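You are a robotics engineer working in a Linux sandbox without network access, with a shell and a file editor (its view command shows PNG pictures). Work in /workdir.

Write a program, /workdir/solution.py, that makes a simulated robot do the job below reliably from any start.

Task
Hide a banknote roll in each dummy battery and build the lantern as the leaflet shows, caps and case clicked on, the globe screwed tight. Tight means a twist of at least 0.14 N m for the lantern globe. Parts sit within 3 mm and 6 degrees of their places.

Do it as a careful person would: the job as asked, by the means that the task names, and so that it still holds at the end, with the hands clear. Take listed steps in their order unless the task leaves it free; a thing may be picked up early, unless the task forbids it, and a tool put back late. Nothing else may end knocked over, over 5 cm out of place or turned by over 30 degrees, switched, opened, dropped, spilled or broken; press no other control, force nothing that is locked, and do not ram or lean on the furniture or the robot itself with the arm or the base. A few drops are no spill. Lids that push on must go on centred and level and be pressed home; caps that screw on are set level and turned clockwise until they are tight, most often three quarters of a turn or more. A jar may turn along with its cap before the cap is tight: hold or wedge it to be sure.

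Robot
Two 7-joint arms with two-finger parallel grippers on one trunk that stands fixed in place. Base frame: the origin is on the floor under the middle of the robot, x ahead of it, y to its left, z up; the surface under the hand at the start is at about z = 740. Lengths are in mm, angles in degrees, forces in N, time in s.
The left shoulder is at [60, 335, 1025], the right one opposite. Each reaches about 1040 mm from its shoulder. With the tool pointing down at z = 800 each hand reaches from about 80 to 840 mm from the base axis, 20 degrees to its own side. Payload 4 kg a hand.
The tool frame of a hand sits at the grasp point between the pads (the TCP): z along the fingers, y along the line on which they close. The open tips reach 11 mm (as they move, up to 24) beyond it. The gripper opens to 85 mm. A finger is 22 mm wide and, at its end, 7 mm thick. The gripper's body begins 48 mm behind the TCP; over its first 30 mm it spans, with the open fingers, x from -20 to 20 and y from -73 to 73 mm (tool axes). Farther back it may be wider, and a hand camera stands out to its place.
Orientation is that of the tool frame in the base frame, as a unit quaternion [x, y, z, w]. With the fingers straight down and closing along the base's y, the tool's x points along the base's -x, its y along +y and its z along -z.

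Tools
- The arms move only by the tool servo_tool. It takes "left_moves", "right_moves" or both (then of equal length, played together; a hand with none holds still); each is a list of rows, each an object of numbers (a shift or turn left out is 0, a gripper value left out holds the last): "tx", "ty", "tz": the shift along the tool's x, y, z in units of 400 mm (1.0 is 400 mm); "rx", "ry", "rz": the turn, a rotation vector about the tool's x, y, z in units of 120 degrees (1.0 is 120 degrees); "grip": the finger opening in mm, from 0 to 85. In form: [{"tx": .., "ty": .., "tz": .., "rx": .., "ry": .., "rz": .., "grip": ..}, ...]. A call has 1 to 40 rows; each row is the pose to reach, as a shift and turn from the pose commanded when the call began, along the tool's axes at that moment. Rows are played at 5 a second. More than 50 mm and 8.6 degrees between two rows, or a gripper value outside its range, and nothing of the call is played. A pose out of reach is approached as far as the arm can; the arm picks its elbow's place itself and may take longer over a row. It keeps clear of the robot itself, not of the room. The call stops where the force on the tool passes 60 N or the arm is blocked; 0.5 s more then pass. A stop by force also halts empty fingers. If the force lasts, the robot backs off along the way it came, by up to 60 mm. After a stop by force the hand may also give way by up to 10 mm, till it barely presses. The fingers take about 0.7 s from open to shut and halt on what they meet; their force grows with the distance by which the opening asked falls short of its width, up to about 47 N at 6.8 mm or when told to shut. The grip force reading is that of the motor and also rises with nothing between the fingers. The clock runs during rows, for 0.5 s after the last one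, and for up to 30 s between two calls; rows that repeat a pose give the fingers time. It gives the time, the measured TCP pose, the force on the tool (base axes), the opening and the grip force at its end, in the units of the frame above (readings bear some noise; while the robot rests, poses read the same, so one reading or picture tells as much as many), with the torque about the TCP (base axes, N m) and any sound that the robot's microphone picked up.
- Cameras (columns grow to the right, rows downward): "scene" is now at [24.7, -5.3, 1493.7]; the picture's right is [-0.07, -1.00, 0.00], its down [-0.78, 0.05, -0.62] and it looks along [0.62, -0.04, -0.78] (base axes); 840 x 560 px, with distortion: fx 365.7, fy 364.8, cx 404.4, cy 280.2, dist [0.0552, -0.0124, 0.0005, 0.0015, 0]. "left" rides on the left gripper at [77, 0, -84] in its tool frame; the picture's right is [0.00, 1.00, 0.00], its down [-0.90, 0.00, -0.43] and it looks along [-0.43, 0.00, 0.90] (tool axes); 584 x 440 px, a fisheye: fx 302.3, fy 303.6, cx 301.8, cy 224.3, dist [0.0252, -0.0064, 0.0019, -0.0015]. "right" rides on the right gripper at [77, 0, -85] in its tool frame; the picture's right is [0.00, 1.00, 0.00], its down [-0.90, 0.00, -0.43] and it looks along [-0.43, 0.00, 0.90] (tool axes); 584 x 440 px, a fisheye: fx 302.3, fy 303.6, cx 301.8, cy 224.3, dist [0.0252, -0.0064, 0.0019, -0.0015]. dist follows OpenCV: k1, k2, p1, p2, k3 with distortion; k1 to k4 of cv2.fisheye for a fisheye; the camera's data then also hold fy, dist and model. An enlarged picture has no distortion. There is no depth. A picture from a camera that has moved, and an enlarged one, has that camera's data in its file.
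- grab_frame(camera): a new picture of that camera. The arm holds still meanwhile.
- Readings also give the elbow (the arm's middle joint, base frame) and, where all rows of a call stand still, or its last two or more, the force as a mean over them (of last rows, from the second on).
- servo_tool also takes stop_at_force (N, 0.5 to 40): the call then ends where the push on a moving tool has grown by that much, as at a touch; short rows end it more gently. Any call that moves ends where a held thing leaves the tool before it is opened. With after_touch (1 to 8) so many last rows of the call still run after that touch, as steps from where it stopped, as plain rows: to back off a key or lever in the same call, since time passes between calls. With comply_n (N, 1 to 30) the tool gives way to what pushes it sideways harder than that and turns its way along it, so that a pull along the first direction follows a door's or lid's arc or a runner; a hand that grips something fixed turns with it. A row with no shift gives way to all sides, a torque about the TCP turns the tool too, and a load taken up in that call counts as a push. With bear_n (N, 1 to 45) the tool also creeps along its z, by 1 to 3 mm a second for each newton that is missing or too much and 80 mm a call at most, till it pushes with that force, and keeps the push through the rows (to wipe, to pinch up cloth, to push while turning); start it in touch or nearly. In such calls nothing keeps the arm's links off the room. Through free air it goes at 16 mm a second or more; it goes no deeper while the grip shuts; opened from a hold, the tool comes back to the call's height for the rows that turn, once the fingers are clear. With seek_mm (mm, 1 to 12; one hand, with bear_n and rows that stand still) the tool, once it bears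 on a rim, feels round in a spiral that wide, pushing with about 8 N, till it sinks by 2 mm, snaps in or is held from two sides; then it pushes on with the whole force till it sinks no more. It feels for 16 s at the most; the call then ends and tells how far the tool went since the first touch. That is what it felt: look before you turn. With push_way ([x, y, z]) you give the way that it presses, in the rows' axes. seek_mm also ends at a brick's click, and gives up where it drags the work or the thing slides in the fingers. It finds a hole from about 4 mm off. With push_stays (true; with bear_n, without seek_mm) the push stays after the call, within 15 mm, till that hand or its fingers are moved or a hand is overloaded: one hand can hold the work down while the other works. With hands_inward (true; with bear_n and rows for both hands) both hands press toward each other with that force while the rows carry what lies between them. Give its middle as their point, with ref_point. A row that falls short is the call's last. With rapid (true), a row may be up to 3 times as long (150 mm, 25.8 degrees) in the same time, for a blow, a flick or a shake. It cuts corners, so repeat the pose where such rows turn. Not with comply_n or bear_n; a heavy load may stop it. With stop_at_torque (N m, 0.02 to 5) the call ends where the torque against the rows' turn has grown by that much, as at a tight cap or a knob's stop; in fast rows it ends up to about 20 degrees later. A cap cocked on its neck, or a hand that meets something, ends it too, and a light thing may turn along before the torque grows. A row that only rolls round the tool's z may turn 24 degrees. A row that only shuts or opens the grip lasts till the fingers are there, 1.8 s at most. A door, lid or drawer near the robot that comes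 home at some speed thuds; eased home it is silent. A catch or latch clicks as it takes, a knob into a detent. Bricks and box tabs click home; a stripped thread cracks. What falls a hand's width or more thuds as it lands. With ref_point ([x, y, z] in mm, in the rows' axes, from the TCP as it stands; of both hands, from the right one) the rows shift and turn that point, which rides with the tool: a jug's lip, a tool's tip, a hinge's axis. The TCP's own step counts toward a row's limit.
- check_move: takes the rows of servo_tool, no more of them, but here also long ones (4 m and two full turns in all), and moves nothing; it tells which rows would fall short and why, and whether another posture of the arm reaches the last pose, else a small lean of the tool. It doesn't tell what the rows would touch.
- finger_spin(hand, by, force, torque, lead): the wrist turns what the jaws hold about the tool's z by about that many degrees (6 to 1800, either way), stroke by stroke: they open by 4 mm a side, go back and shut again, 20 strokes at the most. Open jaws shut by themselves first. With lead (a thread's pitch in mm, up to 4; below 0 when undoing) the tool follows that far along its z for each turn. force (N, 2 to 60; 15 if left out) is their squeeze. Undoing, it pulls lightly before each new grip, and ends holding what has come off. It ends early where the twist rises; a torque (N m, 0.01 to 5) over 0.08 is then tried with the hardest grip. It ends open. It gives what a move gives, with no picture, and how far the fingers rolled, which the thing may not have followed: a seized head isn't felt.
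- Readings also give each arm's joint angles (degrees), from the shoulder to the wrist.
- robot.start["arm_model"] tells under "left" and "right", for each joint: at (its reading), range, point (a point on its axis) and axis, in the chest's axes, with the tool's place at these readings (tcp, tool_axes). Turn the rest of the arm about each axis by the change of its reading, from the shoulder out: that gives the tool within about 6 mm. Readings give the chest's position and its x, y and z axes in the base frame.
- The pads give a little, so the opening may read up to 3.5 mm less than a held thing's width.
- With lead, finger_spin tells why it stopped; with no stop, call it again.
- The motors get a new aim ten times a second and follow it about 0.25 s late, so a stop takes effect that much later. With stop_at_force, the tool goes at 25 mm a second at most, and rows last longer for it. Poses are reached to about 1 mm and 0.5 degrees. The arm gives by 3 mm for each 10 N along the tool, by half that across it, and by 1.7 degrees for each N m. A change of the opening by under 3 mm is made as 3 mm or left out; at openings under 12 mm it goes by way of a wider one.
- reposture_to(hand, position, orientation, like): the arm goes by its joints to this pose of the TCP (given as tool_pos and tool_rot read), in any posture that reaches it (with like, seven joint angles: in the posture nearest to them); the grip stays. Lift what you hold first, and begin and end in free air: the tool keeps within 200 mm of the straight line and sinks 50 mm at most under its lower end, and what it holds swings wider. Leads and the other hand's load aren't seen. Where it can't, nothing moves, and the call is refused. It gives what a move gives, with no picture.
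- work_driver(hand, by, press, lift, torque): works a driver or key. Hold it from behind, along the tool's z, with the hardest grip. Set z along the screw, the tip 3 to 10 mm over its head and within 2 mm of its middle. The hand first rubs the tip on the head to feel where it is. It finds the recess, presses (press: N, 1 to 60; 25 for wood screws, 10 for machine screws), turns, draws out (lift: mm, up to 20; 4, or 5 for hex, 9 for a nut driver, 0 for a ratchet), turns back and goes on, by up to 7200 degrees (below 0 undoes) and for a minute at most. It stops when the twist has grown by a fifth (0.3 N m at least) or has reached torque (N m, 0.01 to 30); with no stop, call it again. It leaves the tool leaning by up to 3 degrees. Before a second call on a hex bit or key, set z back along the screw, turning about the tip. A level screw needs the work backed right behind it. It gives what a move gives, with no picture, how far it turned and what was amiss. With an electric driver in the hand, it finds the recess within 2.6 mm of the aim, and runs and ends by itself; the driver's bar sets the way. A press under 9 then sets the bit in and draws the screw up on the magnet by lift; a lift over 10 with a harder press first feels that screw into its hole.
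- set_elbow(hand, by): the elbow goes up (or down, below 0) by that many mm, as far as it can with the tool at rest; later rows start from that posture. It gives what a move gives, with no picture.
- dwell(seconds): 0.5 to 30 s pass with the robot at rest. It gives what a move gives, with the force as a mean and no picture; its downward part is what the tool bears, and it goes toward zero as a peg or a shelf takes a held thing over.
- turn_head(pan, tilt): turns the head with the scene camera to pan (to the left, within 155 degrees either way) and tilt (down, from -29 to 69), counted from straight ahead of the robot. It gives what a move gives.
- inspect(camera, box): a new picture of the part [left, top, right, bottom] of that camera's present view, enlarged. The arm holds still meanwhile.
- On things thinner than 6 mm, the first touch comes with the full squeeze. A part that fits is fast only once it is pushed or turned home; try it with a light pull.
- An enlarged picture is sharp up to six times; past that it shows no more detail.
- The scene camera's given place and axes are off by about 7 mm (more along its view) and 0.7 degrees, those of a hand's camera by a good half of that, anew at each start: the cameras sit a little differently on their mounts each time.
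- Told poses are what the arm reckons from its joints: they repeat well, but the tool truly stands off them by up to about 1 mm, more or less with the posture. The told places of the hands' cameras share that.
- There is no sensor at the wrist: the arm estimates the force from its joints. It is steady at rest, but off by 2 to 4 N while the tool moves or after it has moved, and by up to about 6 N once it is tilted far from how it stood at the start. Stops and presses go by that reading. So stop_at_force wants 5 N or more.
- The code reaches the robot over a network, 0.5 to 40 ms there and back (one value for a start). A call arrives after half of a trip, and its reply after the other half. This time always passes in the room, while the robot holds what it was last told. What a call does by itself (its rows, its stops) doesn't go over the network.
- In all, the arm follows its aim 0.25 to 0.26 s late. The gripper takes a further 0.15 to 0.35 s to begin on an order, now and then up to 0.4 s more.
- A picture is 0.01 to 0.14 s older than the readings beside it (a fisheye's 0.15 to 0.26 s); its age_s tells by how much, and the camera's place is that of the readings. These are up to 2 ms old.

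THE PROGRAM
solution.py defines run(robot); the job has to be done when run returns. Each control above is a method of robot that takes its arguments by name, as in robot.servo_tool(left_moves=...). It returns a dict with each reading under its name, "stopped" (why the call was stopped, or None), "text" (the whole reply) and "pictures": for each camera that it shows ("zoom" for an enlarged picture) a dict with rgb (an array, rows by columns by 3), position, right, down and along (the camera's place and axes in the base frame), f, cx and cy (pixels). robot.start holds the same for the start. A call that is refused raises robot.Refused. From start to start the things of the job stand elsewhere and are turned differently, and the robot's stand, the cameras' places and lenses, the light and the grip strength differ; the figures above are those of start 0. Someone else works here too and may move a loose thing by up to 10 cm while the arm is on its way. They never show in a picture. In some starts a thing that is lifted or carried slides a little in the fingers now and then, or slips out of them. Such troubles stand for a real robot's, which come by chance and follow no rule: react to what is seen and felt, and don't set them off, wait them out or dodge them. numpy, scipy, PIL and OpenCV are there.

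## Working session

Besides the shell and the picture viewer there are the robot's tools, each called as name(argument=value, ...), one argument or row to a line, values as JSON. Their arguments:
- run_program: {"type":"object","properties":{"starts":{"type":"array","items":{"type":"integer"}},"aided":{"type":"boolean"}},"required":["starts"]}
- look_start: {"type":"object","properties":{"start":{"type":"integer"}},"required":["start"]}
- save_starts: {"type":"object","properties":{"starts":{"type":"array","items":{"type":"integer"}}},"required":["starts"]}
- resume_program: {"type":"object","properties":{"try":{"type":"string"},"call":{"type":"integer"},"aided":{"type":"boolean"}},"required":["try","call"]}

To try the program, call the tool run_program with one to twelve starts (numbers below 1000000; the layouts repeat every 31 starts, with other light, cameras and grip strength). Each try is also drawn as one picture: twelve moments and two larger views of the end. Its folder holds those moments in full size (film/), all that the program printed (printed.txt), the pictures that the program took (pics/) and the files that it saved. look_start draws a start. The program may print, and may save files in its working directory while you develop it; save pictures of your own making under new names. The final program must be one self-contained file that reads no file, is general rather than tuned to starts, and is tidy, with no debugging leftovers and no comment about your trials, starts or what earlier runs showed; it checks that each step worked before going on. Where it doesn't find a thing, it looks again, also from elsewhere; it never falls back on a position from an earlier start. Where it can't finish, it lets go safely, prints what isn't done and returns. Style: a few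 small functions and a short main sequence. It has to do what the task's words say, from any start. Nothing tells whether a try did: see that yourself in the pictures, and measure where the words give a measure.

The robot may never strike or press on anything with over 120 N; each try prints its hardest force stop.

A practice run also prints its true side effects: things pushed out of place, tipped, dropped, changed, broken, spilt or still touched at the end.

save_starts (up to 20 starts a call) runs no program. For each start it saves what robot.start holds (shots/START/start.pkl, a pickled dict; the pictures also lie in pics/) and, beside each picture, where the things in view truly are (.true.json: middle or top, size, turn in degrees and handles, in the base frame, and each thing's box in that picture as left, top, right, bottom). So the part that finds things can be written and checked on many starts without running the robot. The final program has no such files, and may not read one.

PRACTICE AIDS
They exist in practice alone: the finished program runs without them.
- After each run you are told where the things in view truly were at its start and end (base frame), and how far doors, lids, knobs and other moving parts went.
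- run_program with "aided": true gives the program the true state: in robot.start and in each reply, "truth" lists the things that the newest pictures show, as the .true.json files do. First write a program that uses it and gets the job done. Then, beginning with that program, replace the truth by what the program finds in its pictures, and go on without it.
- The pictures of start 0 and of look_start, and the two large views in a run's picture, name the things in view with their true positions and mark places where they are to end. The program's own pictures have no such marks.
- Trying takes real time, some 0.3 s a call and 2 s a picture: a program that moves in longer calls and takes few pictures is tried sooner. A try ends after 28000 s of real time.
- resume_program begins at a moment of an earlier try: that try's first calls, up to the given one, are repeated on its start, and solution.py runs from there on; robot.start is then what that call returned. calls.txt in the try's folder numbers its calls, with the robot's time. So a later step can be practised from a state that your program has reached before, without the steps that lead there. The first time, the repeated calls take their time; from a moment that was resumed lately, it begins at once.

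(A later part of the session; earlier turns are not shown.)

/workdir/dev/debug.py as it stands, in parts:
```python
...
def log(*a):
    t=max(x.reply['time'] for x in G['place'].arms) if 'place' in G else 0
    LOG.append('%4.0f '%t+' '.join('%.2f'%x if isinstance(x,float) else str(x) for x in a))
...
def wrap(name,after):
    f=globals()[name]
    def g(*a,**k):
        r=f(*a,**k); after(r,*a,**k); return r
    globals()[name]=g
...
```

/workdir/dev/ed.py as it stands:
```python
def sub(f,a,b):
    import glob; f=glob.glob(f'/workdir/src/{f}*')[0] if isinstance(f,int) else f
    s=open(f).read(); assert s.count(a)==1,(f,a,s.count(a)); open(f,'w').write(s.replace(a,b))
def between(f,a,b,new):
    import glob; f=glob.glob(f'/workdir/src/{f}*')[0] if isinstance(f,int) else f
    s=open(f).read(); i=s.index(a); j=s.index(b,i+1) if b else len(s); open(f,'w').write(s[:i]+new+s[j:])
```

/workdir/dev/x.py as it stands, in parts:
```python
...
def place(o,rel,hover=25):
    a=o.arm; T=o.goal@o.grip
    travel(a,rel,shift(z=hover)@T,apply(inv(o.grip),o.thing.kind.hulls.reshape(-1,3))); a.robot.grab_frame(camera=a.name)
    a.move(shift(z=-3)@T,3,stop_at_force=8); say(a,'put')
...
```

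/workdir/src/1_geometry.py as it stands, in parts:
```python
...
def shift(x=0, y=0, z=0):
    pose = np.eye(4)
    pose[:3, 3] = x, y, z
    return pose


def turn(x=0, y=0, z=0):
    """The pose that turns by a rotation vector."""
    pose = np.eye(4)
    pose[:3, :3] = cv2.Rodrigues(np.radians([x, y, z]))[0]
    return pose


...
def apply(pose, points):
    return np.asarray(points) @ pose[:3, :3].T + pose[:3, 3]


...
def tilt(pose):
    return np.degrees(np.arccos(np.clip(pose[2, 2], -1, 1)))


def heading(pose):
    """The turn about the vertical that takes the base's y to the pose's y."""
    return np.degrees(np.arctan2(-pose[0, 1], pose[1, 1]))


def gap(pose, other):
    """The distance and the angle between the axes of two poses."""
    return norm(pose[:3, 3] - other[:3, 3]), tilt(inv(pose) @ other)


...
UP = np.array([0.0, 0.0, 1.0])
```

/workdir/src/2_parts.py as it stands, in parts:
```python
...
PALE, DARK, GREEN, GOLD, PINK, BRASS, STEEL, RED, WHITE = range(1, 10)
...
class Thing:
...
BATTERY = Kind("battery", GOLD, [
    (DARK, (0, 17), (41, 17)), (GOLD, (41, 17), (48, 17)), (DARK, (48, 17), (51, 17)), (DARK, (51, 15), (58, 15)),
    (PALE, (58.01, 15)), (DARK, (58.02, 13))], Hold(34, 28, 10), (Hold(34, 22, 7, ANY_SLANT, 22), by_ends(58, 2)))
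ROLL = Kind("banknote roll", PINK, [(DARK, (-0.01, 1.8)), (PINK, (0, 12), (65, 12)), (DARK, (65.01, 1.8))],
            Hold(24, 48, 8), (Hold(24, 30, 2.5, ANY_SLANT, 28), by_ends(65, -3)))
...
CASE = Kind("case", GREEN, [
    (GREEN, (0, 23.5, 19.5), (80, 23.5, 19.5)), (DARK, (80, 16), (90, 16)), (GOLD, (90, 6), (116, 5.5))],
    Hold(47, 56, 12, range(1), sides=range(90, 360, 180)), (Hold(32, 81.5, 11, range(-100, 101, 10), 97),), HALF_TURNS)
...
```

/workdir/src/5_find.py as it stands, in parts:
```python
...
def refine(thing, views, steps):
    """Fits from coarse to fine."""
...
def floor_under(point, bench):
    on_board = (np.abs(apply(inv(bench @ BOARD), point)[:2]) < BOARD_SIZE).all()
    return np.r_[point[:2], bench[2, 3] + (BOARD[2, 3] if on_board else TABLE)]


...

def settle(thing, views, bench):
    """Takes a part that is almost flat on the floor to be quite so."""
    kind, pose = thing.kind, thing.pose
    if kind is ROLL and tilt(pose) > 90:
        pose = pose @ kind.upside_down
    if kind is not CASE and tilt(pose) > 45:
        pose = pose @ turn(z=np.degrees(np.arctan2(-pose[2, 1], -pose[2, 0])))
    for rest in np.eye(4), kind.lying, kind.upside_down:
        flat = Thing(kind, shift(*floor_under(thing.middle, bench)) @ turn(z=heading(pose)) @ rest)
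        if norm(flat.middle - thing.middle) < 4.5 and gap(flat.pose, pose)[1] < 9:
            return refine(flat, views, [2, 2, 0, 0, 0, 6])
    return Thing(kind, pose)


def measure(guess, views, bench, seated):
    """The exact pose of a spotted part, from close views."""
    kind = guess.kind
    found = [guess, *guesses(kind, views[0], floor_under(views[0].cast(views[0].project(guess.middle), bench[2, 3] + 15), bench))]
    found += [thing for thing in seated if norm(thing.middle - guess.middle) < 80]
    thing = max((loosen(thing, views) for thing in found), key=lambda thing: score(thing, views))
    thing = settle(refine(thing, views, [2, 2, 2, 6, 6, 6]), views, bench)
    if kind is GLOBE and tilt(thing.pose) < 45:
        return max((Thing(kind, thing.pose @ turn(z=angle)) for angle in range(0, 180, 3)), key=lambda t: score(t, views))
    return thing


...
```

```bash
cd /workdir && cat src/8_job.py; cat dev/debug.py dev/drop.py dev/tm.py dev/sum.sh dev/lib.py dev/ed.py
```

```text
# ---------------------------------------------------------------- handling

def pick(place, transfer):
    arm, thing, hold = transfer.arm, transfer.thing, transfer.hold
    tool = thing.pose @ transfer.grip
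    near = thing.pose @ shift(z=4 * (thing.kind is CASE)) @ transfer.grip    # clear of the case's shoulder
    place.loose.append(thing)
    arm.grip(hold.opening)
    view = place.view_from(arm, near, thing.middle, thing.kind.reach + 15)
    now = refine(thing, [view], [2, 2, 0, 0, 0, 0])
    if agreement(now, [view]) < 0.25 or gap(now.pose, thing.pose)[0] > 4:
        raise Setback(f"the {thing.kind.name} has moved")
    if not (arm.move(near, 8, stop_at_force=8) and arm.move(tool)):
        arm.mishaps.append(tool)
        raise Setback(f"the fingers met something on their way to the {thing.kind.name}")
    arm.grip(hold.width - (5 if thing.kind is ROLL else 10))
    if not transfer.gripped:
        raise Setback(f"the fingers missed the {thing.kind.name}")
    place.loose.remove(thing)
    place.held = transfer


def lower(arm, tool):
    """Lowers the held part until it rests, feeling for the opening if need be; gives by how much it stayed high."""
    arm.move(shift(z=-5) @ tool, 3, stop_at_force=7)
    if arm.pose[2, 3] - tool[2, 3] > 1.5:
        arm.push(10)
    if arm.pose[2, 3] - tool[2, 3] > 4:
        arm.push(15, seek_mm=6)
    return arm.pose[2, 3] - tool[2, 3]


def release(place):
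    transfer, place.held = place.held, None
    place.loose.append(Thing(transfer.thing.kind, transfer.arm.pose @ inv(transfer.grip)))
    transfer.arm.grip(transfer.hold.width + 10)


def set_down(place, goal):
    transfer = place.held
    place.travel(transfer.arm, goal @ transfer.grip)
    if not transfer.gripped:
        raise Setback(f"the {transfer.thing.kind.name} has slipped out")
    if lower(transfer.arm, goal @ transfer.grip) > 8:
        raise Setback(f"the {transfer.thing.kind.name} does not go down")
    release(place)


def nudge(place, thing):
    """Pushes a part that no hand can grip to where it has more room."""
    def cost(stroke):
        arm, start, way = stroke
        there = thing.moved(45 * way)
        crowding = (bare.clearance(there.points) < -1) @ [4, 1, 1, 1] + norm(there.middle - WORKTOP) / 100
        return crowding + full.cost(arm, start, fingers) + bare.cost(arm, shift(*65 * way) @ start, fingers)

    bare, fingers, strokes = place.relief(), hand_points(0, 0), []
    place.loose.append(thing)
    full = place.relief()
    for arm, angle, yaw in product(place.arms, ANY_HEADING, range(0, 360, 90)):
        way = turn(z=angle)[:3, 0]
        behind = thing.middle + way * (np.min((thing.points - thing.middle) @ way) - 20)
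        behind[2] = thing.points[:, 2].min() + max(12, thing.kind.radius - 5)
        strokes += [(arm, aim @ shift(z=-tip_reach(0)), way) for aim in arm.aims(behind, angle + yaw)]
    arm, start, way = stroke = min(strokes, key=cost)
    if cost(stroke) < np.inf:
        place.travel(arm, start)
        arm.grip(0)
        arm.mishaps.append(start)
        if arm.move(start, 8, stop_at_force=8):
            arm.move(shift(*65 * way) @ start, 8, stop_at_force=8)
            arm.move(shift(*-5 * way) @ arm.pose)


def let_go(place):
    """Puts down what a hand still holds, on a free spot if it can, and lifts the hands."""
    if (transfer := place.held) and transfer.gripped:
        arm, relief = transfer.arm, place.relief()
        standing, lying = resting_poses(transfer.thing.kind, relief.free_spots(arm.pose[:3, 3])[:6], relief)
        try:
            set_down(place, min(standing + lying, key=lambda goal: relief.cost(arm, goal @ transfer.grip, hand_points(transfer.hold.width, transfer.hold.width + 10))))
        except (Setback, place.robot.Refused):
            if transfer.gripped:
                arm.move(shift(z=WORKTOP[2] - arm.pose[2, 3]) @ arm.pose, 4, stop_at_force=7)
    if place.held:
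        release(place)
    for arm in place.arms:
        if gap(arm.pose, arm.home)[0] > 20:
            arm.grip(min(85, arm.reading("grip_width") + 10))
            arm.move(shift(z=80) @ arm.pose)


# ---------------------------------------------------------------- fastening

def come_down(place, seat, height, opening, headings, beyond=0):
    """Lowers fingertips to a height over a seat; gives the hand and the pose that it aimed for."""
    tools = [[seat @ shift(z=height + tip_reach(opening)) @ downward(yaw)] for yaw in headings]
    arm, (tool,) = place.easiest(product(place.arms, tools))
    place.travel(arm, tool)
    arm.grip(opening)
    arm.move(shift(z=-beyond) @ tool, 3, stop_at_force=7)
    return arm, tool


def press_home(place, step, seat):
    """Presses the part as hard as is needed, and makes sure by its click and its height that it is home."""
    arm, tool = come_down(place, seat, step.shoulder, step.spread, step.kind.headings, beyond=12)
    for force in 20, 35, 45, 53, None:
        proud = arm.pose[2, 3] - tool[2, 3]
        if abs(proud) < 3 and (any(arm.clicked for arm in place.arms) or not step.clicks):
            return arm.move(shift(z=10) @ arm.pose)
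        if force is None or step.kind is GLOBE or not -3 < proud < step.loose + 4:
            raise Misfit(f"the {step.kind.name} is not home")
        arm.push(force)


def screw_tight(place, seat):
    hold = GLOBE.fitting
    arm, tool = come_down(place, seat, hold.low + 10, hold.opening, range(0, 360, 30))
    if gap(arm.pose, tool)[0] > 4:
        raise Misfit("the fingers met something on their way to the globe")
    for _ in range(4):
        arm.call("finger_spin", hand=arm.name, by=720, force=20, torque=TWIST, lead=3)
        if "rose to the torque" in arm.reply["text"]:
            return
    raise Misfit("the globe does not get tight")


def bring(place, thing, seat):
    """Takes a part a stage nearer to its seat; True once it is there."""
    transfer = plan(place.arms, place.relief(), thing, seat)
    if not transfer:
        nudge(place, thing)
        raise Impasse(f"no hand can grip the {thing.kind.name}")
    pick(place, transfer)
    for arm in place.arms:
        arm.clicked = False
    set_down(place, transfer.goal)
    return transfer.hold is thing.kind.fitting


def install(place, step, anew):
    """One attempt to fit a part. One that is found in its seat is left there, unless it is to be set anew."""
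    thing = find(place, step)
    seat = min(place.open_seats(step), key=lambda seat: gap(seat, thing.pose)[0])
    off = apply(inv(seat) @ thing.pose, [0, 0, step.kind.length]) - [0, 0, step.kind.length]
    if norm(off[:2]) < 4 and abs(off[2]) < step.loose + 6 and tilt(thing.pose) < 20 and not anew:
        place.loose.append(thing)
    elif not bring(place, thing, shift(z=step.loose) @ seat):
        return
    if step.kind is GLOBE:
        screw_tight(place, seat)
    press_home(place, step, seat)
    place.loose.pop()
    place.built.append(Thing(step.kind, seat))


def do_step(place, step):
    setbacks = [None]
    for _ in range(40):
        try:
            install(place, step, anew=isinstance(setbacks[-1], Misfit))
        except (Setback, place.robot.Refused) as setback:
            setbacks.append(setback)
            if sum(isinstance(earlier, Impasse) for earlier in setbacks) == 5:
                raise
            print(f"Trying again: {setback}.")
            let_go(place)
        if not place.open_seats(step):
            return
    raise Setback("too many attempts failed")


def run(robot):
    place, to_do = Workplace(robot), list(STEPS)
    try:
        take_bearings(place)
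        while to_do:
            do_step(place, to_do[0])
            to_do.pop(0)
        place.park()
        print("The lantern is built.")
    except (Setback, robot.Refused) as setback:
        let_go(place)
        print(f"Stopped: {setback}. Not fitted: {', '.join(step.kind.name for step in to_do) or 'nothing'}.")


# ======== development instrumentation
import pickle, time as _time, traceback
np.set_printoptions(precision=1, suppress=True, linewidth=200)
LOG=[]; REC=[]; G={}
def log(*a):
    t=max(x.reply['time'] for x in G['place'].arms) if 'place' in G else 0
    LOG.append('%4.0f '%t+' '.join('%.2f'%x if isinstance(x,float) else str(x) for x in a))
_print=print
def print(*a):
    log('PRINT',*a)
    if 'again' not in a[0]: _print(str(a[0])[:110])
def pack(v): return dict(jpg=cv2.imencode('.jpg',v.image[...,2::-1].clip(0,255).astype(np.uint8),[1,97])[1],alpha=cv2.imencode('.png',np.uint8(v.image[...,3]*255))[1],lens=v.lens,pose=v.pose)
def tr(t):
    c=[q for q in G.get('truth',[]) if q['name'].endswith(t.kind.name)]
    return min(c,key=lambda q:norm(q['centre']-t.middle)) if c else None
def vs(t):
    q=tr(t); return '%s tilt %.0f'%(t.middle,tilt(t.pose))+(' ERR %s/%d y%d'%(t.middle-q['centre'],q['tilt'],q['yaw']) if q else '')
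def rec(tag,views,things,**kw): REC.append(dict(tag=tag,line=len(LOG),views=[pack(v) for v in views],things=[(t.kind.name,t.pose) for t in things],truth=G.get('truth'),bench=G['place'].bench,**kw))
class Spy:
    def __init__(s,r): s.r=r; s.start=r.start; s.Refused=r.Refused; s.n=0
    def __getattr__(s,k):
        def f(**kw):
            s.n+=1; r=getattr(s.r,k)(**kw)
            if r.get('pictures') and 'truth' in r: G['truth']=r['truth']
            x=[l[:130] for l in r['text'].split('\n') if not l.startswith(('left_','right_','chest','head','time','left joints','right joints')) and 'as was asked' not in l]
            if k in('servo_tool','finger_spin','set_elbow') and (x or k!='servo_tool') or k=='check_move' and 'fall short' in r['text']: log('   #%d'%s.n,k,kw.get('bear_n',r.get('left_elbow') if k=='set_elbow' else ''),*x[:3])
            return r
        return f
def wrap(name,after):
    f=globals()[name]
    def g(*a,**k):
        r=f(*a,**k); after(r,*a,**k); return r
    globals()[name]=g
wrap('spot',lambda r,kinds,view,bench,seated:(log('spot #%d'%G['place'].robot.n,len(r),'of',len(kinds),[t.kind.name+vs(t) for t in r if tr(t) and norm(tr(t)['centre']-t.middle)>13]),rec('spot',[view],r,kinds=[k.name for k in kinds])))
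wrap('measure',lambda r,guess,views,bench,seated:(log(' measure',r.kind.name,vs(r),'h%.0f'%heading(r.pose),'agree',float(agreement(r,views))),rec('measure',views,[r],place=guess.middle,guess=guess.pose)))
wrap('calibrate',lambda r,views,bench:(log('cal',len(views),r[0][:3,3],rotvec(r[0]),r[1][:3,3],float(heading(r[1]))),rec('cal',views,[])))
wrap('plan',lambda r,*a:log(' plan',r.arm.name,'fit' if r.hold is r.thing.kind.fitting else 'turn','slant %.0f'%(180-tilt(r.grip)),'yaw %.0f>%.0f'%(r.arm.yaw(r.thing.pose@r.grip),r.arm.yaw(r.goal@r.grip)),r.goal[:3,3],'tilt %.0f'%tilt(r.goal)))
wrap('lower',lambda r,arm,tool:log('  lower',(arm.pose-tool)[:3,3],arm.reading('ft_force'),arm.reading('grip_width')))
_push=Arm.push
def _p(s,force,**k): _push(s,force,**k); log('   pushed',force,'z',s.pose[2,3],'f',s.reading('ft_force')[2])
Arm.push=_p
wrap('come_down',lambda r,*a,**k:log('  came down',(r[0].pose-r[1])[:3,3],'aim',r[1][2,3]))
_call=Arm.call; ELB=[]
def _c(s,c,**k): _call(s,c,**k); ELB.append((s.side,s.pose,s.reading('elbow'),s.reading('joint angles'),s.joint_places(s.pose)))
Arm.call=_c
_init=Workplace.__init__
def _i(s,r): _init(s,r); G['place']=s
Workplace.__init__=_i
_run=run
def run(robot):
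    t0=_time.process_time()
    try: _run(Spy(robot))
    except Exception: log(traceback.format_exc()); _print(traceback.format_exc()[-100:])
    log('cpu',_time.process_time()-t0); open('log.txt','w').write('\n'.join(LOG)+'\n'); pickle.dump(REC,open('R.pkl','wb')); pickle.dump(ELB,open('E.pkl','wb'))

# ======== development: deliberate drops
DROP_P={'battery':.4,'banknote roll':.4,'cap':.4,'case':.4,'globe':.5}
_sd=set_down; _follow=Arm.follow
def set_down(place,goal):
    rng=G.setdefault('rng',np.random.default_rng(int(abs(sum(place.robot.start['left_tool_pos']))*10)))
    if rng.random()<DROP_P[place.held.thing.kind.name]: G['drop']=int(rng.integers(5,14))
    _sd(place,goal)
def _f(s,poses,**o):
    n=G.pop('drop',None) if G['place'].held and G['place'].held.arm is s else None
    if n is None: return _follow(s,poses,**o)
    rows=s.rows(poses[:n+2]); R=rows[s.name+'_moves']
    for r in R[-3:]: r['grip']=min(85,G['place'].held.hold.width+14)
    s.call('servo_tool',**rows); log('DROP',G['place'].held.thing.kind.name,s.pose[:3,3]); s.reply['text']+='left the tool'; return False
Arm.follow=_f
exec(open('/workdir/dev/lib.py').read())
from multiprocessing import Pool
cv2.setNumThreads(1)
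R=[];seen=set()
for r in load(sys.argv[1],'measure',sys.argv[2]):
    q=true(r,r['T'][0])
    if q is None or norm(q['centre']-r['place'])>70: continue
    k=(r['run'],tuple(np.round(np.array(q['centre'])/3)))
    if k not in seen: seen.add(k); R.append(r)
def one(i):
    r=R[i]
    V=views(r); K=r['T'][0].kind; st=[s for s in STEPS if s.kind is K][0]; t=measure(Thing(K,r.get('guess',shift(*r['place'])@shift(z=-K.length/2))),V,r['bench'],[Thing(K,r['bench']@shift(0,y,st.home)) for y in st.places]); q=true(r,t)
    bad=norm((t.middle-q['centre'])*[1,1,.6])>2.2 or min(abs(tilt(t.pose)-q['tilt']),abs(180-tilt(t.pose)-q['tilt']) if K is ROLL else 99)>6
    return '%s %s %s tilt %.0f/%d %.2f'%(r['run'],K.name,(t.middle-q['centre']).round(1),tilt(t.pose),q['tilt'],agreement(t,V)),overlay(V[0].crop(t.middle,t.kind.reach+10,220),[t]),bad
O=Pool(2).map(one,range(len(R)),1); print(len(O)); O=[o for o in O if o[2]]
for o in O: print(o[0])
if O: sheet([o[1] for o in O],6)
for d in runs/$1_start*; do echo "== $d $(tail -1 $d/log.txt) $(grep -o 'leant on.*N h' $d/log.txt | head -1)"; grep -h PRINT $d/log.txt | cut -c12-130 | grep -v 'is built' | sed 's/Trying again: //' | uniq -c | sed 's/^ *//' | tr '\n' ' '; echo; done
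import glob,pickle,time,sys
for f in sorted(glob.glob('/workdir/src/*.py')): exec(compile(open(f).read(),f,'exec'))
np.set_printoptions(precision=2,suppress=True,linewidth=170)
PAL=np.array([[0,0,0],[255,255,255],[70,70,70],[0,200,0],[255,220,0],[255,100,255],[200,100,0],[0,0,255],[150,30,30],[200,200,200]],np.uint8)
def overlay(view,things,size=None):
    im=(255*(view.image[...,:3]/255).clip(0,1)**.7).astype(np.uint8).copy()
    for t in things:
        d=view.draw(t); e=(d!=np.roll(d,1,0))|(d!=np.roll(d,1,1)); e&=(np.indices(e.shape).sum(0)//3%2==0); im[e]=(0,255,255)
    return im if size is None else cv2.resize(im,(size,size))
def classes(view):
    v=view.votes.copy(); v=v.clip(-1,1)/WEIGHTS.clip(0,1)[:,None,None]; v[BRASS]-=.01; v[STEEL]=-1; return PAL[v.argmax(0)]
def sheet(ims,cols,name='/workdir/pics/m.png'):
    rows=[np.hstack(ims[i:i+cols]) for i in range(0,len(ims),cols)]; W=max(r.shape[1] for r in rows)
    cv2.imwrite(name,np.vstack([np.pad(r,((0,0),(0,W-r.shape[1]),(0,0))) for r in rows])[...,::-1])
KIND={'battery':BATTERY,'roll':ROLL,'cap':CAP,'case':CASE,'globe':GLOBE}
KN={k.name:k for k in KIND.values()}
def unpack(d): return View(np.dstack([cv2.imdecode(d['jpg'],1)[...,::-1],cv2.imdecode(d['alpha'],0)/255]).astype(np.float32),d['lens'],d['pose'])
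def load(run,tag=None,kind=None):
    for f in sorted(glob.glob(f'/workdir/runs/{run}/R.pkl')):
        for r in pickle.load(open(f,'rb')):
            if tag in(None,r['tag']) and (kind is None or r['things'][0][0].endswith(kind)):
                r['run']=f.split('/')[-2]; r['T']=[Thing(KN[n],p) for n,p in r['things']]; yield r
def views(r): return [unpack(d) for d in r['views']]
def true(r,t):
    c=[q for q in r['truth'] or [] if q['name'].endswith(t.kind.name)]
    return min(c,key=lambda q:norm(q['centre']-t.middle)) if c else None
def sub(f,a,b):
    import glob; f=glob.glob(f'/workdir/src/{f}*')[0] if isinstance(f,int) else f
    s=open(f).read(); assert s.count(a)==1,(f,a,s.count(a)); open(f,'w').write(s.replace(a,b))
def between(f,a,b,new):
    import glob; f=glob.glob(f'/workdir/src/{f}*')[0] if isinstance(f,int) else f
    s=open(f).read(); i=s.index(a); j=s.index(b,i+1) if b else len(s); open(f,'w').write(s[:i]+new+s[j:])
```

```bash
cd /workdir && python3 - <<'E'
exec(open('dev/ed.py').read())
between(5,'def settle(','def measure(','''def settle(thing, views, bench):
    """Takes a part that is almost flat on the floor to be quite so."""
    kind, pose = thing.kind, thing.pose
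    if kind is ROLL and tilt(pose) > 90:
        pose = pose @ kind.upside_down
    if kind is ROLL and tilt(pose) < 30:             # its lower end is hard to tell from the board
        pose = shift(*apply(pose, kind.length * UP) - kind.length * UP)
    if kind is not CASE and tilt(pose) > 45:
        pose = pose @ turn(z=np.degrees(np.arctan2(-pose[2, 1], -pose[2, 0])))
    thing = Thing(kind, pose)
    for rest in np.eye(4), kind.lying, kind.upside_down:
        flat = Thing(kind, shift(*floor_under(thing.middle, bench)) @ turn(z=heading(pose)) @ rest)
        if norm(flat.middle - thing.middle) < 4.5 and gap(flat.pose, pose)[1] < 9:
            return refine(flat, views, [2, 2, 0, 0, 0, 6])
    return thing


''')
sub(2,'''    (DARK, (0, 17), (41, 17)), (GOLD, (41, 17), (48, 17)), (DARK, (48, 17), (51, 17)), (DARK, (51, 15), (58, 15)),
    (PALE, (58.01, 15)), (DARK, (58.02, 13))], Hold''','''    (DARK, (0, 17), (43, 17)), (GOLD, (43, 17), (50.5, 17)), (WHITE, (50.5, 17), (51.5, 17)),
    (WHITE, (51.5, 15), (58, 15)), (PALE, (58.01, 15)), (DARK, (58.02, 13))],
    Hold''')
sub('dev/debug.py',"wrap('plan',lambda r,*a:log(","wrap('nudge',lambda r,place,t:log(' nudged',[a.pose[:3,3] for a in place.arms]))\nwrap('plan',lambda r,*a:log(' plan none') if r is None else log(")
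E
time python3 dev/tm.py '02[578]*' ''
```

```text
127
025_start0 case [-2.1 -1.4  1.7] tilt 90/90 0.91
025_start0 case [-2.  -1.4  1.7] tilt 90/90 0.91
real	2m2.765s
user	3m50.362s
sys	0m10.407s
```

```bash
cd /workdir && cat src/*.py dev/debug.py dev/drop.py > solution.py && python3 -c "import ast;ast.parse(open('solution.py').read())"
```

```text
(no output)
```

run_program(
  starts=[9,12],
  aided=true,
)

```text
start 9: the program ran to its end; ended at 998 s after 776 calls; force stops 0; side effects: lantern roll on the floor; picture: runs/029_start9/film.png
truly, at the start (base frame, mm): dummy battery middle [738.0, 83.0, 777.0], turned 9.0 degrees; pink banknote roll middle [633.0, 148.0, 780.0], turned -105.0 degrees; dummy battery middle [694.0, 221.0, 777.0], turned -80.0 degrees; pink banknote roll middle [750.0, 214.0, 780.0], turned 137.0 degrees; battery cap middle [571.0, 147.0, 759.0], turned 88.0 degrees; battery cap middle [566.0, 99.0, 759.0], turned -89.0 degrees; lantern case middle [631.0, -86.0, 771.0], turned 70.0 degrees; lantern globe middle [546.0, -178.0, 776.0], turned 102.0 degrees; lantern foot middle [658.0, 50.0, 765.0], turned -90.0 degrees; red parts board middle [648.0, 50.0, 748.0], turned -90.0 degrees
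truly, at the end (base frame, mm): dummy battery middle [658.0, 70.0, 789.0], turned -9.0 degrees; pink banknote roll middle [659.0, 70.0, 795.0], turned -108.0 degrees; dummy battery middle [658.0, 30.0, 789.0], turned -90.0 degrees; pink banknote roll middle [80.0, 321.0, 12.0], turned -121.0 degrees; battery cap middle [571.0, 147.0, 759.0], turned 88.0 degrees; battery cap middle [566.0, 99.0, 759.0], turned -89.0 degrees; lantern case middle [631.0, -86.0, 771.0], turned 70.0 degrees; lantern globe middle [558.0, -176.0, 776.0], turned 17.0 degrees; jewellery box middle [583.0, -657.0, 760.0], turned -90.0 degrees; backup drive box middle [478.0, -702.0, 756.0], turned -90.0 degrees
Stopped: the banknote roll is nowhere to be seen. Not fitted: banknote roll, cap, case, globe.

start 12: the program ran to its end; ended at 1250 s after 939 calls; force stops 0; side effects: lantern roll on the floor; picture: runs/029_start12/film.png
truly, at the start (base frame, mm): dummy battery middle [711.0, 97.0, 777.0], turned -21.0 degrees; pink banknote roll middle [619.0, 203.0, 780.0], turned -99.0 degrees; dummy battery middle [696.0, 243.0, 777.0], turned 150.0 degrees; pink banknote roll middle [593.0, 250.0, 780.0], turned -90.0 degrees; battery cap middle [469.0, -37.0, 759.0], turned 105.0 degrees; battery cap middle [526.0, -67.0, 759.0], turned 175.0 degrees; lantern case middle [566.0, -137.0, 771.0], turned 124.0 degrees; lantern globe middle [486.0, 33.0, 776.0], turned 124.0 degrees; lantern foot middle [608.0, 50.0, 765.0], turned -90.0 degrees; red parts board middle [598.0, 50.0, 748.0], turned -90.0 degrees
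truly, at the end (base frame, mm): dummy battery middle [608.0, 69.0, 789.0], turned -35.0 degrees; pink banknote roll middle [-314.0, 625.0, 12.0], turned -2.0 degrees; dummy battery middle [608.0, 30.0, 789.0], turned 55.0 degrees; pink banknote roll middle [608.0, 69.0, 795.0], turned -88.0 degrees; battery cap middle [469.0, -37.0, 759.0], turned 105.0 degrees; battery cap middle [526.0, -67.0, 759.0], turned 175.0 degrees; lantern case middle [566.0, -137.0, 771.0], turned 124.0 degrees; lantern globe middle [496.0, 41.0, 776.0], turned 39.0 degrees; jewellery box middle [533.0, -657.0, 760.0], turned -90.0 degrees; backup drive box middle [428.0, -702.0, 756.0], turned -90.0 degrees
Stopped: the banknote roll is nowhere to be seen. Not fitted: banknote roll, cap, case, globe.
```

```bash
cd /workdir && sh dev/sum.sh 029; for s in 9 12; do echo; grep -n -A3 DROP runs/029_start$s/log.txt | cut -c1-170 | tail -14; done
```

```text
== runs/029_start12 1250 cpu 182.32 
5 a part has slipped out of the fingers. 4 the banknote roll is nowhere to be seen. 1 Stopped: the banknote roll is nowhere to be seen. Not fitted: banknote roll, cap, case, globe. 
== runs/029_start9  998 cpu 140.23 
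3 a part has slipped out of the fingers. 4 the banknote roll is nowhere to be seen. 1 Stopped: the banknote roll is nowhere to be seen. Not fitted: banknote roll, cap, case, globe. 

7: 145 DROP battery [655.5  71.1 854.7]
8- 145 PRINT Trying again: a part has slipped out of the fingers.
9- 156 spot #127 8 of 8 ['banknote roll[785.1 221.9 752. ] tilt 90 ERR [ 35.1   7.9 -28. ]/0 y137', 'battery[669.5  70.1 777. ] tilt 0 ERR [ 11.5   0.1 -12. ]/0 y-7']
10- 181  measure battery [657.8  69.6 789.2] tilt 0 ERR [-0.2 -0.4  0.2]/0 y-7 h4 agree 1.00
--
34: 495 DROP banknote roll [501.2 119.1 829.6]
35- 495 PRINT Trying again: a part has slipped out of the fingers.
36- 496    #361 servo_tool  heard: thud
37- 505 spot #368 4 of 5 []

21: 302 DROP battery [617.7 182.3 868.1]
22- 302 PRINT Trying again: a part has slipped out of the fingers.
23- 312 spot #239 7 of 7 []
24- 337  measure battery [756.1  92.7 757. ] tilt 90 ERR [ 0.1 -1.3  0. ]/90 y-1 h-90 agree 0.90
--
26: 368 DROP battery [618.9 -63.8 840.6]
27- 368 PRINT Trying again: a part has slipped out of the fingers.
28- 378 spot #281 7 of 7 []
29- 400  measure battery [595.5 -58.3 765. ] tilt 90 ERR [ 0.5 -1.3  0. ]/90 y-170 h-81 agree 0.93
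--
43: 587 DROP banknote roll [611.1 107.1 910. ]
44- 587 PRINT Trying again: a part has slipped out of the fingers.
45- 589    #417 servo_tool  heard: thud, thud
46- 597 spot #423 5 of 6 []
```

```bash
cd /workdir && cat src/*.py dev/debug.py > solution.py
```

```text
(no output)
```

run_program(
  starts=[6,14,16,17,18,19,3,4,5,11],
  aided=true,
)

```text
start 6: the program ran to its end; ended at 909 s after 538 calls; force stops 0; side effects: none; picture: runs/030_start6/film.png
truly, at the start (base frame, mm): dummy battery middle [741.0, 68.0, 777.0], turned 59.0 degrees; pink banknote roll middle [760.0, -111.0, 780.0], turned -117.0 degrees; dummy battery middle [682.0, 53.0, 777.0], turned 148.0 degrees; pink banknote roll middle [666.0, 123.0, 780.0], turned -72.0 degrees; battery cap middle [648.0, 206.0, 759.0], turned 113.0 degrees; battery cap middle [509.0, 148.0, 756.0], turned -111.0 degrees; lantern case middle [638.0, -163.0, 771.0], turned 112.0 degrees; lantern globe middle [581.0, -284.0, 776.0], turned 8.0 degrees; lantern foot middle [658.0, -50.0, 765.0], turned -90.0 degrees; red parts board middle [648.0, -50.0, 748.0], turned -90.0 degrees
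truly, at the end (base frame, mm): dummy battery middle [658.0, -70.0, 789.0], turned 14.0 degrees; pink banknote roll middle [658.0, -70.0, 795.0], turned -121.0 degrees; dummy battery middle [657.0, -31.0, 789.0], turned 147.0 degrees; pink banknote roll middle [657.0, -32.0, 795.0], turned -77.0 degrees; battery cap middle [658.0, -70.0, 823.0], turned 124.0 degrees; battery cap middle [657.0, -31.0, 823.0], turned -32.0 degrees; lantern case middle [658.0, -50.0, 818.0], turned 90.0 degrees; lantern globe middle [658.0, -50.0, 884.0], turned 91.0 degrees
The lantern is built.

start 14: the program ran to its end; ended at 887 s after 535 calls; force stops 0; side effects: none; picture: runs/030_start14/film.png
truly, at the start (base frame, mm): dummy battery middle [680.0, 183.0, 777.0], turned -77.0 degrees; pink banknote roll middle [735.0, 80.0, 780.0], turned -25.0 degrees; dummy battery middle [718.0, 250.0, 777.0], turned -90.0 degrees; pink banknote roll middle [643.0, 250.0, 780.0], turned -90.0 degrees; battery cap middle [568.0, -50.0, 759.0], turned -122.0 degrees; battery cap middle [541.0, 273.0, 759.0], turned 77.0 degrees; lantern case middle [684.0, -77.0, 771.0], turned -61.0 degrees; lantern globe middle [604.0, -211.0, 776.0], turned -2.0 degrees; lantern foot middle [658.0, 50.0, 765.0], turned -90.0 degrees; red parts board middle [648.0, 50.0, 748.0], turned -90.0 degrees
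truly, at the end (base frame, mm): dummy battery middle [658.0, 70.0, 789.0], turned -85.0 degrees; dummy battery middle [658.0, 31.0, 789.0], turned -138.0 degrees; pink banknote roll middle [658.0, 31.0, 795.0], turned -95.0 degrees; battery cap middle [658.0, 31.0, 823.0], turned -143.0 degrees; battery cap middle [658.0, 70.0, 823.0], turned 65.0 degrees; lantern case middle [658.0, 50.0, 818.0], turned -89.0 degrees; lantern globe middle [658.0, 50.0, 884.0], turned 93.0 degrees
The lantern is built.

start 16: the program ran to its end; ended at 916 s after 562 calls; force stops 0; side effects: none; picture: runs/030_start16/film.png
truly, at the start (base frame, mm): dummy battery middle [668.0, 125.0, 777.0], turned -90.0 degrees; pink banknote roll middle [681.0, 66.0, 780.0], turned 91.0 degrees; dummy battery middle [692.0, -25.0, 777.0], turned 49.0 degrees; pink banknote roll middle [622.0, 187.0, 780.0], turned 28.0 degrees; battery cap middle [480.0, 106.0, 759.0], turned -57.0 degrees; battery cap middle [486.0, -12.0, 759.0], turned 50.0 degrees; lantern case middle [631.0, -146.0, 771.0], turned -34.0 degrees; lantern globe middle [456.0, -163.0, 772.0], turned -130.0 degrees; lantern foot middle [608.0, 0.0, 765.0], turned -90.0 degrees; red parts board middle [598.0, 0.0, 748.0], turned -90.0 degrees
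truly, at the end (base frame, mm): dummy battery middle [607.0, 20.0, 789.0], turned -106.0 degrees; pink banknote roll middle [607.0, 20.0, 795.0], turned 86.0 degrees; pink banknote roll middle [608.0, -19.0, 795.0], turned 28.0 degrees; battery cap middle [607.0, 20.0, 823.0], turned -70.0 degrees; battery cap middle [608.0, -19.0, 823.0], turned 61.0 degrees; lantern case middle [608.0, 0.0, 818.0], turned -90.0 degrees; lantern globe middle [608.0, 0.0, 884.0], turned -91.0 degrees
The lantern is built.

start 17: the program ran to its end; ended at 897 s after 530 calls; force stops 0; side effects: none; picture: runs/030_start17/film.png
truly, at the start (base frame, mm): dummy battery middle [609.0, -141.0, 777.0], turned 170.0 degrees; pink banknote roll middle [614.0, 45.0, 780.0], turned -123.0 degrees; dummy battery middle [711.0, 93.0, 777.0], turned 125.0 degrees; pink banknote roll middle [765.0, 128.0, 780.0], turned 146.0 degrees; battery cap middle [635.0, 194.0, 759.0], turned -154.0 degrees; battery cap middle [542.0, -14.0, 759.0], turned 156.0 degrees; lantern case middle [733.0, -177.0, 771.0], turned 26.0 degrees; lantern globe middle [556.0, -231.0, 776.0], turned -173.0 degrees; lantern foot middle [658.0, -50.0, 765.0], turned -90.0 degrees; red parts board middle [648.0, -50.0, 748.0], turned -90.0 degrees
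truly, at the end (base frame, mm): dummy battery middle [658.0, -69.0, 789.0], turned 158.0 degrees; pink banknote roll middle [657.0, -30.0, 795.0], turned -125.0 degrees; dummy battery middle [657.0, -30.0, 789.0], turned 109.0 degrees; pink banknote roll middle [657.0, -68.0, 795.0], turned 114.0 degrees; battery cap middle [658.0, -69.0, 823.0], turned -162.0 degrees; battery cap middle [657.0, -30.0, 823.0], turned 145.0 degrees; lantern case middle [658.0, -50.0, 818.0], turned -91.0 degrees; lantern globe middle [658.0, -50.0, 884.0], turned 91.0 degrees
The lantern is built.

start 18: the program ran to its end; ended at 886 s after 524 calls; force stops 0; side effects: none; picture: runs/030_start18/film.png
truly, at the start (base frame, mm): dummy battery middle [689.0, 102.0, 777.0], turned 77.0 degrees; pink banknote roll middle [609.0, -84.0, 780.0], turned -88.0 degrees; dummy battery middle [710.0, 185.0, 777.0], turned 151.0 degrees; pink banknote roll middle [641.0, 185.0, 780.0], turned 116.0 degrees; battery cap middle [483.0, -103.0, 759.0], turned -6.0 degrees; battery cap middle [522.0, 91.0, 759.0], turned 73.0 degrees; lantern case middle [666.0, -198.0, 771.0], turned -49.0 degrees; lantern globe middle [544.0, -256.0, 776.0], turned 18.0 degrees; lantern foot middle [608.0, 0.0, 765.0], turned -90.0 degrees; red parts board middle [598.0, 0.0, 748.0], turned -90.0 degrees
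truly, at the end (base frame, mm): dummy battery middle [608.0, 21.0, 789.0], turned 69.0 degrees; pink banknote roll middle [607.0, -17.0, 795.0], turned -94.0 degrees; dummy battery middle [608.0, -18.0, 789.0], turned 106.0 degrees; pink banknote roll middle [607.0, 21.0, 795.0], turned 98.0 degrees; battery cap middle [608.0, -18.0, 823.0], turned -10.0 degrees; battery cap middle [608.0, 21.0, 823.0], turned 86.0 degrees; lantern case middle [608.0, 1.0, 818.0], turned -90.0 degrees; lantern globe middle [608.0, 1.0, 884.0], turned 90.0 degrees
The lantern is built.

start 19: the program ran to its end; ended at 3941 s after 2937 calls; force stops 3, the hardest at 85 N; side effects: lantern foot tipped; picture: runs/030_start19/film.png
truly, at the start (base frame, mm): dummy battery middle [695.0, 157.0, 777.0], turned -10.0 degrees; pink banknote roll middle [595.0, -120.0, 780.0], turned -7.0 degrees; dummy battery middle [703.0, 235.0, 777.0], turned -40.0 degrees; pink banknote roll middle [552.0, 239.0, 780.0], turned -149.0 degrees; battery cap middle [617.0, 342.0, 755.0], turned -69.0 degrees; battery cap middle [457.0, 36.0, 756.0], turned 96.0 degrees; lantern case middle [674.0, -94.0, 771.0], turned 18.0 degrees; lantern globe middle [550.0, -51.0, 776.0], turned -10.0 degrees; lantern foot middle [608.0, 50.0, 765.0], turned -90.0 degrees; red parts board middle [598.0, 50.0, 748.0], turned -90.0 degrees
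truly, at the end (base frame, mm): dummy battery middle [562.0, 137.0, 790.0], turned -31.0 degrees; pink banknote roll middle [600.0, 144.0, 781.0], turned -69.0 degrees; dummy battery middle [600.0, 136.0, 783.0], turned -11.0 degrees; pink banknote roll middle [564.0, 145.0, 788.0], turned -5.0 degrees; battery cap middle [567.0, 171.0, 786.0], turned -8.0 degrees; battery cap middle [603.0, 170.0, 779.0], turned 165.0 degrees; lantern case middle [583.0, 166.0, 787.0], turned -6.0 degrees; lantern globe middle [589.0, 233.0, 783.0], turned -28.0 degrees; lantern foot middle [579.0, 109.0, 790.0], turned -4.0 degrees; red parts board middle [598.0, 50.0, 748.0], turned -90.0 degrees; lantern leaflet middle [849.0, 61.0, 873.0], turned -89.0 degrees
Stopped: too many attempts failed. Not fitted: globe.

start 3: the program ran to its end; ended at 953 s after 596 calls; force stops 0; side effects: none; picture: runs/030_start3/film.png
truly, at the start (base frame, mm): dummy battery middle [695.0, -13.0, 777.0], turned -54.0 degrees; pink banknote roll middle [689.0, -109.0, 780.0], turned -79.0 degrees; dummy battery middle [711.0, 80.0, 777.0], turned 80.0 degrees; pink banknote roll middle [558.0, 101.0, 780.0], turned -55.0 degrees; battery cap middle [672.0, 134.0, 759.0], turned 14.0 degrees; battery cap middle [702.0, 194.0, 755.0], turned -109.0 degrees; lantern case middle [625.0, -231.0, 771.0], turned -18.0 degrees; lantern globe middle [543.0, -348.0, 776.0], turned -58.0 degrees; lantern foot middle [608.0, -100.0, 765.0], turned -90.0 degrees; red parts board middle [598.0, -100.0, 748.0], turned -90.0 degrees; lantern leaflet middle [867.0, -87.0, 873.0], turned -86.0 degrees
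truly, at the end (base frame, mm): dummy battery middle [608.0, -80.0, 789.0], turned -45.0 degrees; pink banknote roll middle [609.0, -119.0, 795.0], turned -87.0 degrees; dummy battery middle [608.0, -119.0, 789.0], turned 27.0 degrees; pink banknote roll middle [607.0, -79.0, 795.0], turned -56.0 degrees; battery cap middle [608.0, -80.0, 823.0], turned 11.0 degrees; battery cap middle [608.0, -119.0, 823.0], turned 115.0 degrees; lantern case middle [608.0, -100.0, 818.0], turned -90.0 degrees; lantern globe middle [608.0, -100.0, 884.0], turned 89.0 degrees
The lantern is built.

start 4: the program ran to its end; ended at 1053 s after 677 calls; force stops 0; side effects: none; picture: runs/030_start4/film.png
truly, at the start (base frame, mm): dummy battery middle [669.0, 107.0, 777.0], turned -132.0 degrees; pink banknote roll middle [683.0, 56.0, 780.0], turned -168.0 degrees; dummy battery middle [677.0, 183.0, 777.0], turned -147.0 degrees; pink banknote roll middle [566.0, 143.0, 780.0], turned 39.0 degrees; battery cap middle [495.0, 229.0, 759.0], turned 40.0 degrees; battery cap middle [645.0, 279.0, 759.0], turned -143.0 degrees; lantern case middle [669.0, -129.0, 771.0], turned -23.0 degrees; lantern globe middle [328.0, -148.0, 768.0], turned 20.0 degrees; lantern foot middle [608.0, 0.0, 765.0], turned -90.0 degrees; red parts board middle [598.0, 0.0, 748.0], turned -90.0 degrees
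truly, at the end (base frame, mm): dummy battery middle [607.0, 20.0, 789.0], turned -135.0 degrees; pink banknote roll middle [607.0, 20.0, 795.0], turned -176.0 degrees; dummy battery middle [608.0, -19.0, 789.0], turned -155.0 degrees; pink banknote roll middle [607.0, -20.0, 795.0], turned 35.0 degrees; battery cap middle [607.0, 20.0, 823.0], turned 30.0 degrees; battery cap middle [608.0, -19.0, 823.0], turned -150.0 degrees; lantern case middle [608.0, 0.0, 818.0], turned -90.0 degrees; lantern globe middle [608.0, 0.0, 884.0], turned -88.0 degrees
The lantern is built.

start 5: the program ran to its end; ended at 850 s after 516 calls; force stops 0; side effects: none; picture: runs/030_start5/film.png
truly, at the start (base frame, mm): dummy battery middle [696.0, -28.0, 777.0], turned -116.0 degrees; pink banknote roll middle [690.0, -151.0, 780.0], turned 133.0 degrees; dummy battery middle [685.0, 107.0, 777.0], turned -58.0 degrees; pink banknote roll middle [592.0, -195.0, 780.0], turned -126.0 degrees; battery cap middle [505.0, -197.0, 759.0], turned -180.0 degrees; battery cap middle [460.0, 56.0, 756.0], turned 104.0 degrees; lantern case middle [646.0, -292.0, 771.0], turned 6.0 degrees; lantern globe middle [455.0, -82.0, 772.0], turned 139.0 degrees; lantern foot middle [608.0, -100.0, 765.0], turned -90.0 degrees; red parts board middle [598.0, -100.0, 748.0], turned -90.0 degrees; lantern leaflet middle [875.0, -42.0, 873.0], turned -87.0 degrees
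truly, at the end (base frame, mm): dummy battery middle [608.0, -81.0, 789.0], turned -121.0 degrees; pink banknote roll middle [608.0, -81.0, 795.0], turned 131.0 degrees; dummy battery middle [608.0, -120.0, 789.0], turned -52.0 degrees; pink banknote roll middle [607.0, -120.0, 795.0], turned -118.0 degrees; battery cap middle [608.0, -120.0, 823.0], turned -177.0 degrees; battery cap middle [608.0, -81.0, 823.0], turned 66.0 degrees; lantern case middle [608.0, -100.0, 818.0], turned 90.0 degrees; lantern globe middle [608.0, -100.0, 884.0], turned -89.0 degrees
The lantern is built.

start 11: the program ran to its end; ended at 1118 s after 675 calls; force stops 0; side effects: none; picture: runs/030_start11/film.png
truly, at the start (base frame, mm): dummy battery middle [686.0, 37.0, 777.0], turned -13.0 degrees; pink banknote roll middle [556.0, 217.0, 780.0], turned -1.0 degrees; dummy battery middle [683.0, -22.0, 777.0], turned 75.0 degrees; pink banknote roll middle [690.0, 203.0, 780.0], turned 142.0 degrees; battery cap middle [484.0, 27.0, 759.0], turned -79.0 degrees; battery cap middle [477.0, 292.0, 755.0], turned 25.0 degrees; lantern case middle [656.0, -188.0, 771.0], turned 85.0 degrees; lantern globe middle [507.0, -97.0, 776.0], turned -4.0 degrees; lantern foot middle [608.0, 0.0, 765.0], turned -90.0 degrees; red parts board middle [598.0, 0.0, 748.0], turned -90.0 degrees
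truly, at the end (base frame, mm): dummy battery middle [608.0, 20.0, 789.0], turned -24.0 degrees; pink banknote roll middle [609.0, -19.0, 795.0], turned -164.0 degrees; dummy battery middle [608.0, -19.0, 789.0], turned 69.0 degrees; pink banknote roll middle [607.0, 19.0, 795.0], turned 136.0 degrees; battery cap middle [608.0, 20.0, 823.0], turned -94.0 degrees; battery cap middle [608.0, -19.0, 823.0], turned 153.0 degrees; lantern case middle [608.0, 0.0, 818.0], turned 90.0 degrees; lantern globe middle [608.0, 0.0, 884.0], turned -91.0 degrees
The lantern is built.
```

```bash
cd /workdir && sh dev/sum.sh 030 | cut -c1-400; grep -n "measure globe" runs/030_start19/log.txt | head -3; awk '/measure globe/{f=1} f' runs/030_start19/log.txt | head -40 | cut -c1-230
```

```text
== runs/030_start11 1118 cpu 143.06 
2 a part has slipped out of the fingers. 
== runs/030_start14  887 cpu 101.58 

== runs/030_start16  916 cpu 110.17 

== runs/030_start17  896 cpu 103.16 

== runs/030_start18  886 cpu 100.18 

== runs/030_start19 3941 cpu 556.52 
1 the globe does not go down. 1 the globe does not get tight. 1 a hand cannot get to its goal. 1 a part has slipped out of the fingers. 1 a hand cannot get to its goal. 1 a part has slipped out of the fingers. 1 a hand cannot get to its goal. 7 the globe has moved. 1 the fingers missed the globe. 1 the globe has moved. 1 the fingers missed the globe. 1 the globe has moved. 1 the fingers missed the
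== runs/030_start3  952 cpu 112.34 
1 the battery has moved. 
== runs/030_start4 1053 cpu 121.95 
1 a part has slipped out of the fingers. 
== runs/030_start5  850 cpu 96.32 

== runs/030_start6  909 cpu 100.83 

60: 731  measure globe [551.1 -47.3 776.6] tilt 90 ERR [ 0.1 -1.3  0.6]/88 y68 h170 agree 0.86
64: 786  measure globe [606.5 -49.  791.5] tilt 0 ERR [-0.5  0.   0.5]/0 y-47 h45 agree 0.95
76: 897  measure globe [507.2  57.9 791.5] tilt 0 ERR [-0.8 -0.1  0.5]/0 y-3 h92 agree 0.96
 731  measure globe [551.1 -47.3 776.6] tilt 90 ERR [ 0.1 -1.3  0.6]/88 y68 h170 agree 0.86
 731  plan right turn slant 45 yaw 350>300 [608.  -50.2 748. ] tilt 0
 760   lower [ 0.3 -0.2  0.2] [1.4, -2.4, 0.1] 52.50
 769 spot #518 1 of 1 []
 786  measure globe [606.5 -49.  791.5] tilt 0 ERR [-0.5  0.   0.5]/0 y-47 h45 agree 0.95
 786  plan left fit slant 0 yaw 105>60 [607.9  49.8 848. ] tilt 0
 823    pushed 10 z 920.80 f 5.90
 823    #552 servo_tool 15 the left tool went since the first touch: [-5.4, -2.9, 1.6]
 840    pushed 15 z 922.40 f 4.00
 840   lower [-5.1 -2.5 12. ] [5.4, 2.3, 4.0] 55.90
 840 PRINT Trying again: the globe does not go down.
 851    pushed 10 z 821.50 f 6.00
 851    #561 servo_tool 15 the left tool went since the first touch: [-0.8, 6.2, -0.5]
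 869    pushed 15 z 821.00 f 4.80
 869   lower [-0.1  6.7 10.6] [-2.3, -1.6, 4.8] 55.90
 880 spot #571 1 of 1 []
 897  measure globe [507.2  57.9 791.5] tilt 0 ERR [-0.8 -0.1  0.5]/0 y-3 h92 agree 0.96
 897  plan left fit slant 0 yaw 182>90 [607.9  49.8 848. ] tilt 0
 923    pushed 10 z 916.10 f 5.20
 923    #603 servo_tool 15 the left tool went since the first touch: [5.2, 2.8, -2.9]
 940    pushed 15 z 913.30 f 6.50
 940   lower [5.8 2.4 2.9] [1.0, 3.0, 6.5] 56.40
 954   came down [-0.1  0.1 -0.5] aim 906.65
 954    #612 finger_spin  fingers rolled: 578.0 strokes: 5 stopped: the grip shut on nothing
1017    #613 finger_spin  fingers rolled: 0.0 strokes: 0 stopped: the jaws are shut, and hold nothing
1019    #614 finger_spin  fingers rolled: 0.0 strokes: 0 stopped: the jaws are shut, and hold nothing
1021    #615 finger_spin  fingers rolled: 0.0 strokes: 0 stopped: the jaws are shut, and hold nothing
1023 PRINT Trying again: the globe does not get tight.
1032 spot #622 1 of 1 ['globe[682.7 110.  791.5] tilt 0 ERR [  96.7   17.  -103.5]/0 y100']
1041    #627 servo_tool  heard: pop
1051  measure globe [725.   41.9 903.3] tilt 69 ERR [151.  -19.1   7.3]/0 y70 h46 agree 0.34
1068  measure globe [795.4 -28.8 775.2] tilt 80 ERR [ 221.4  -89.8 -120.8]/0 y70 h86 agree 0.66
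1092  measure globe [822.5 -88.3 798.9] tilt 96 ERR [ 248.5 -149.3  -97.1]/0 y70 h1 agree 0.84
1099 spot #673 1 of 1 ['globe[554.9  68.1 791.5] tilt 0 ERR [ -19.1    7.1 -104.5]/0 y70']
1124  measure globe [574.2  63.5 892.8] tilt 2 ERR [ 0.2 -4.5 -3.2]/0 y58 h173 agree 0.97
1141  measure globe [573.6  68.4 896.5] tilt 0 ERR [-0.4  0.4  0.5]/0 y58 h148 agree 0.97
1141  plan left fit slant 0 yaw 133>165 [607.9  49.8 848. ] tilt 0
1159 PRINT Trying again: a hand cannot get to its goal.
1159    #719 servo_tool  stops so far: 1, the hardest at 80 N stopped in row 15 (left hand): the force on the tool passed its limit at 80 N (the readings are from after the stop); the commande
1162    #720 servo_tool  stops so far: 1, the hardest at 80 N
```

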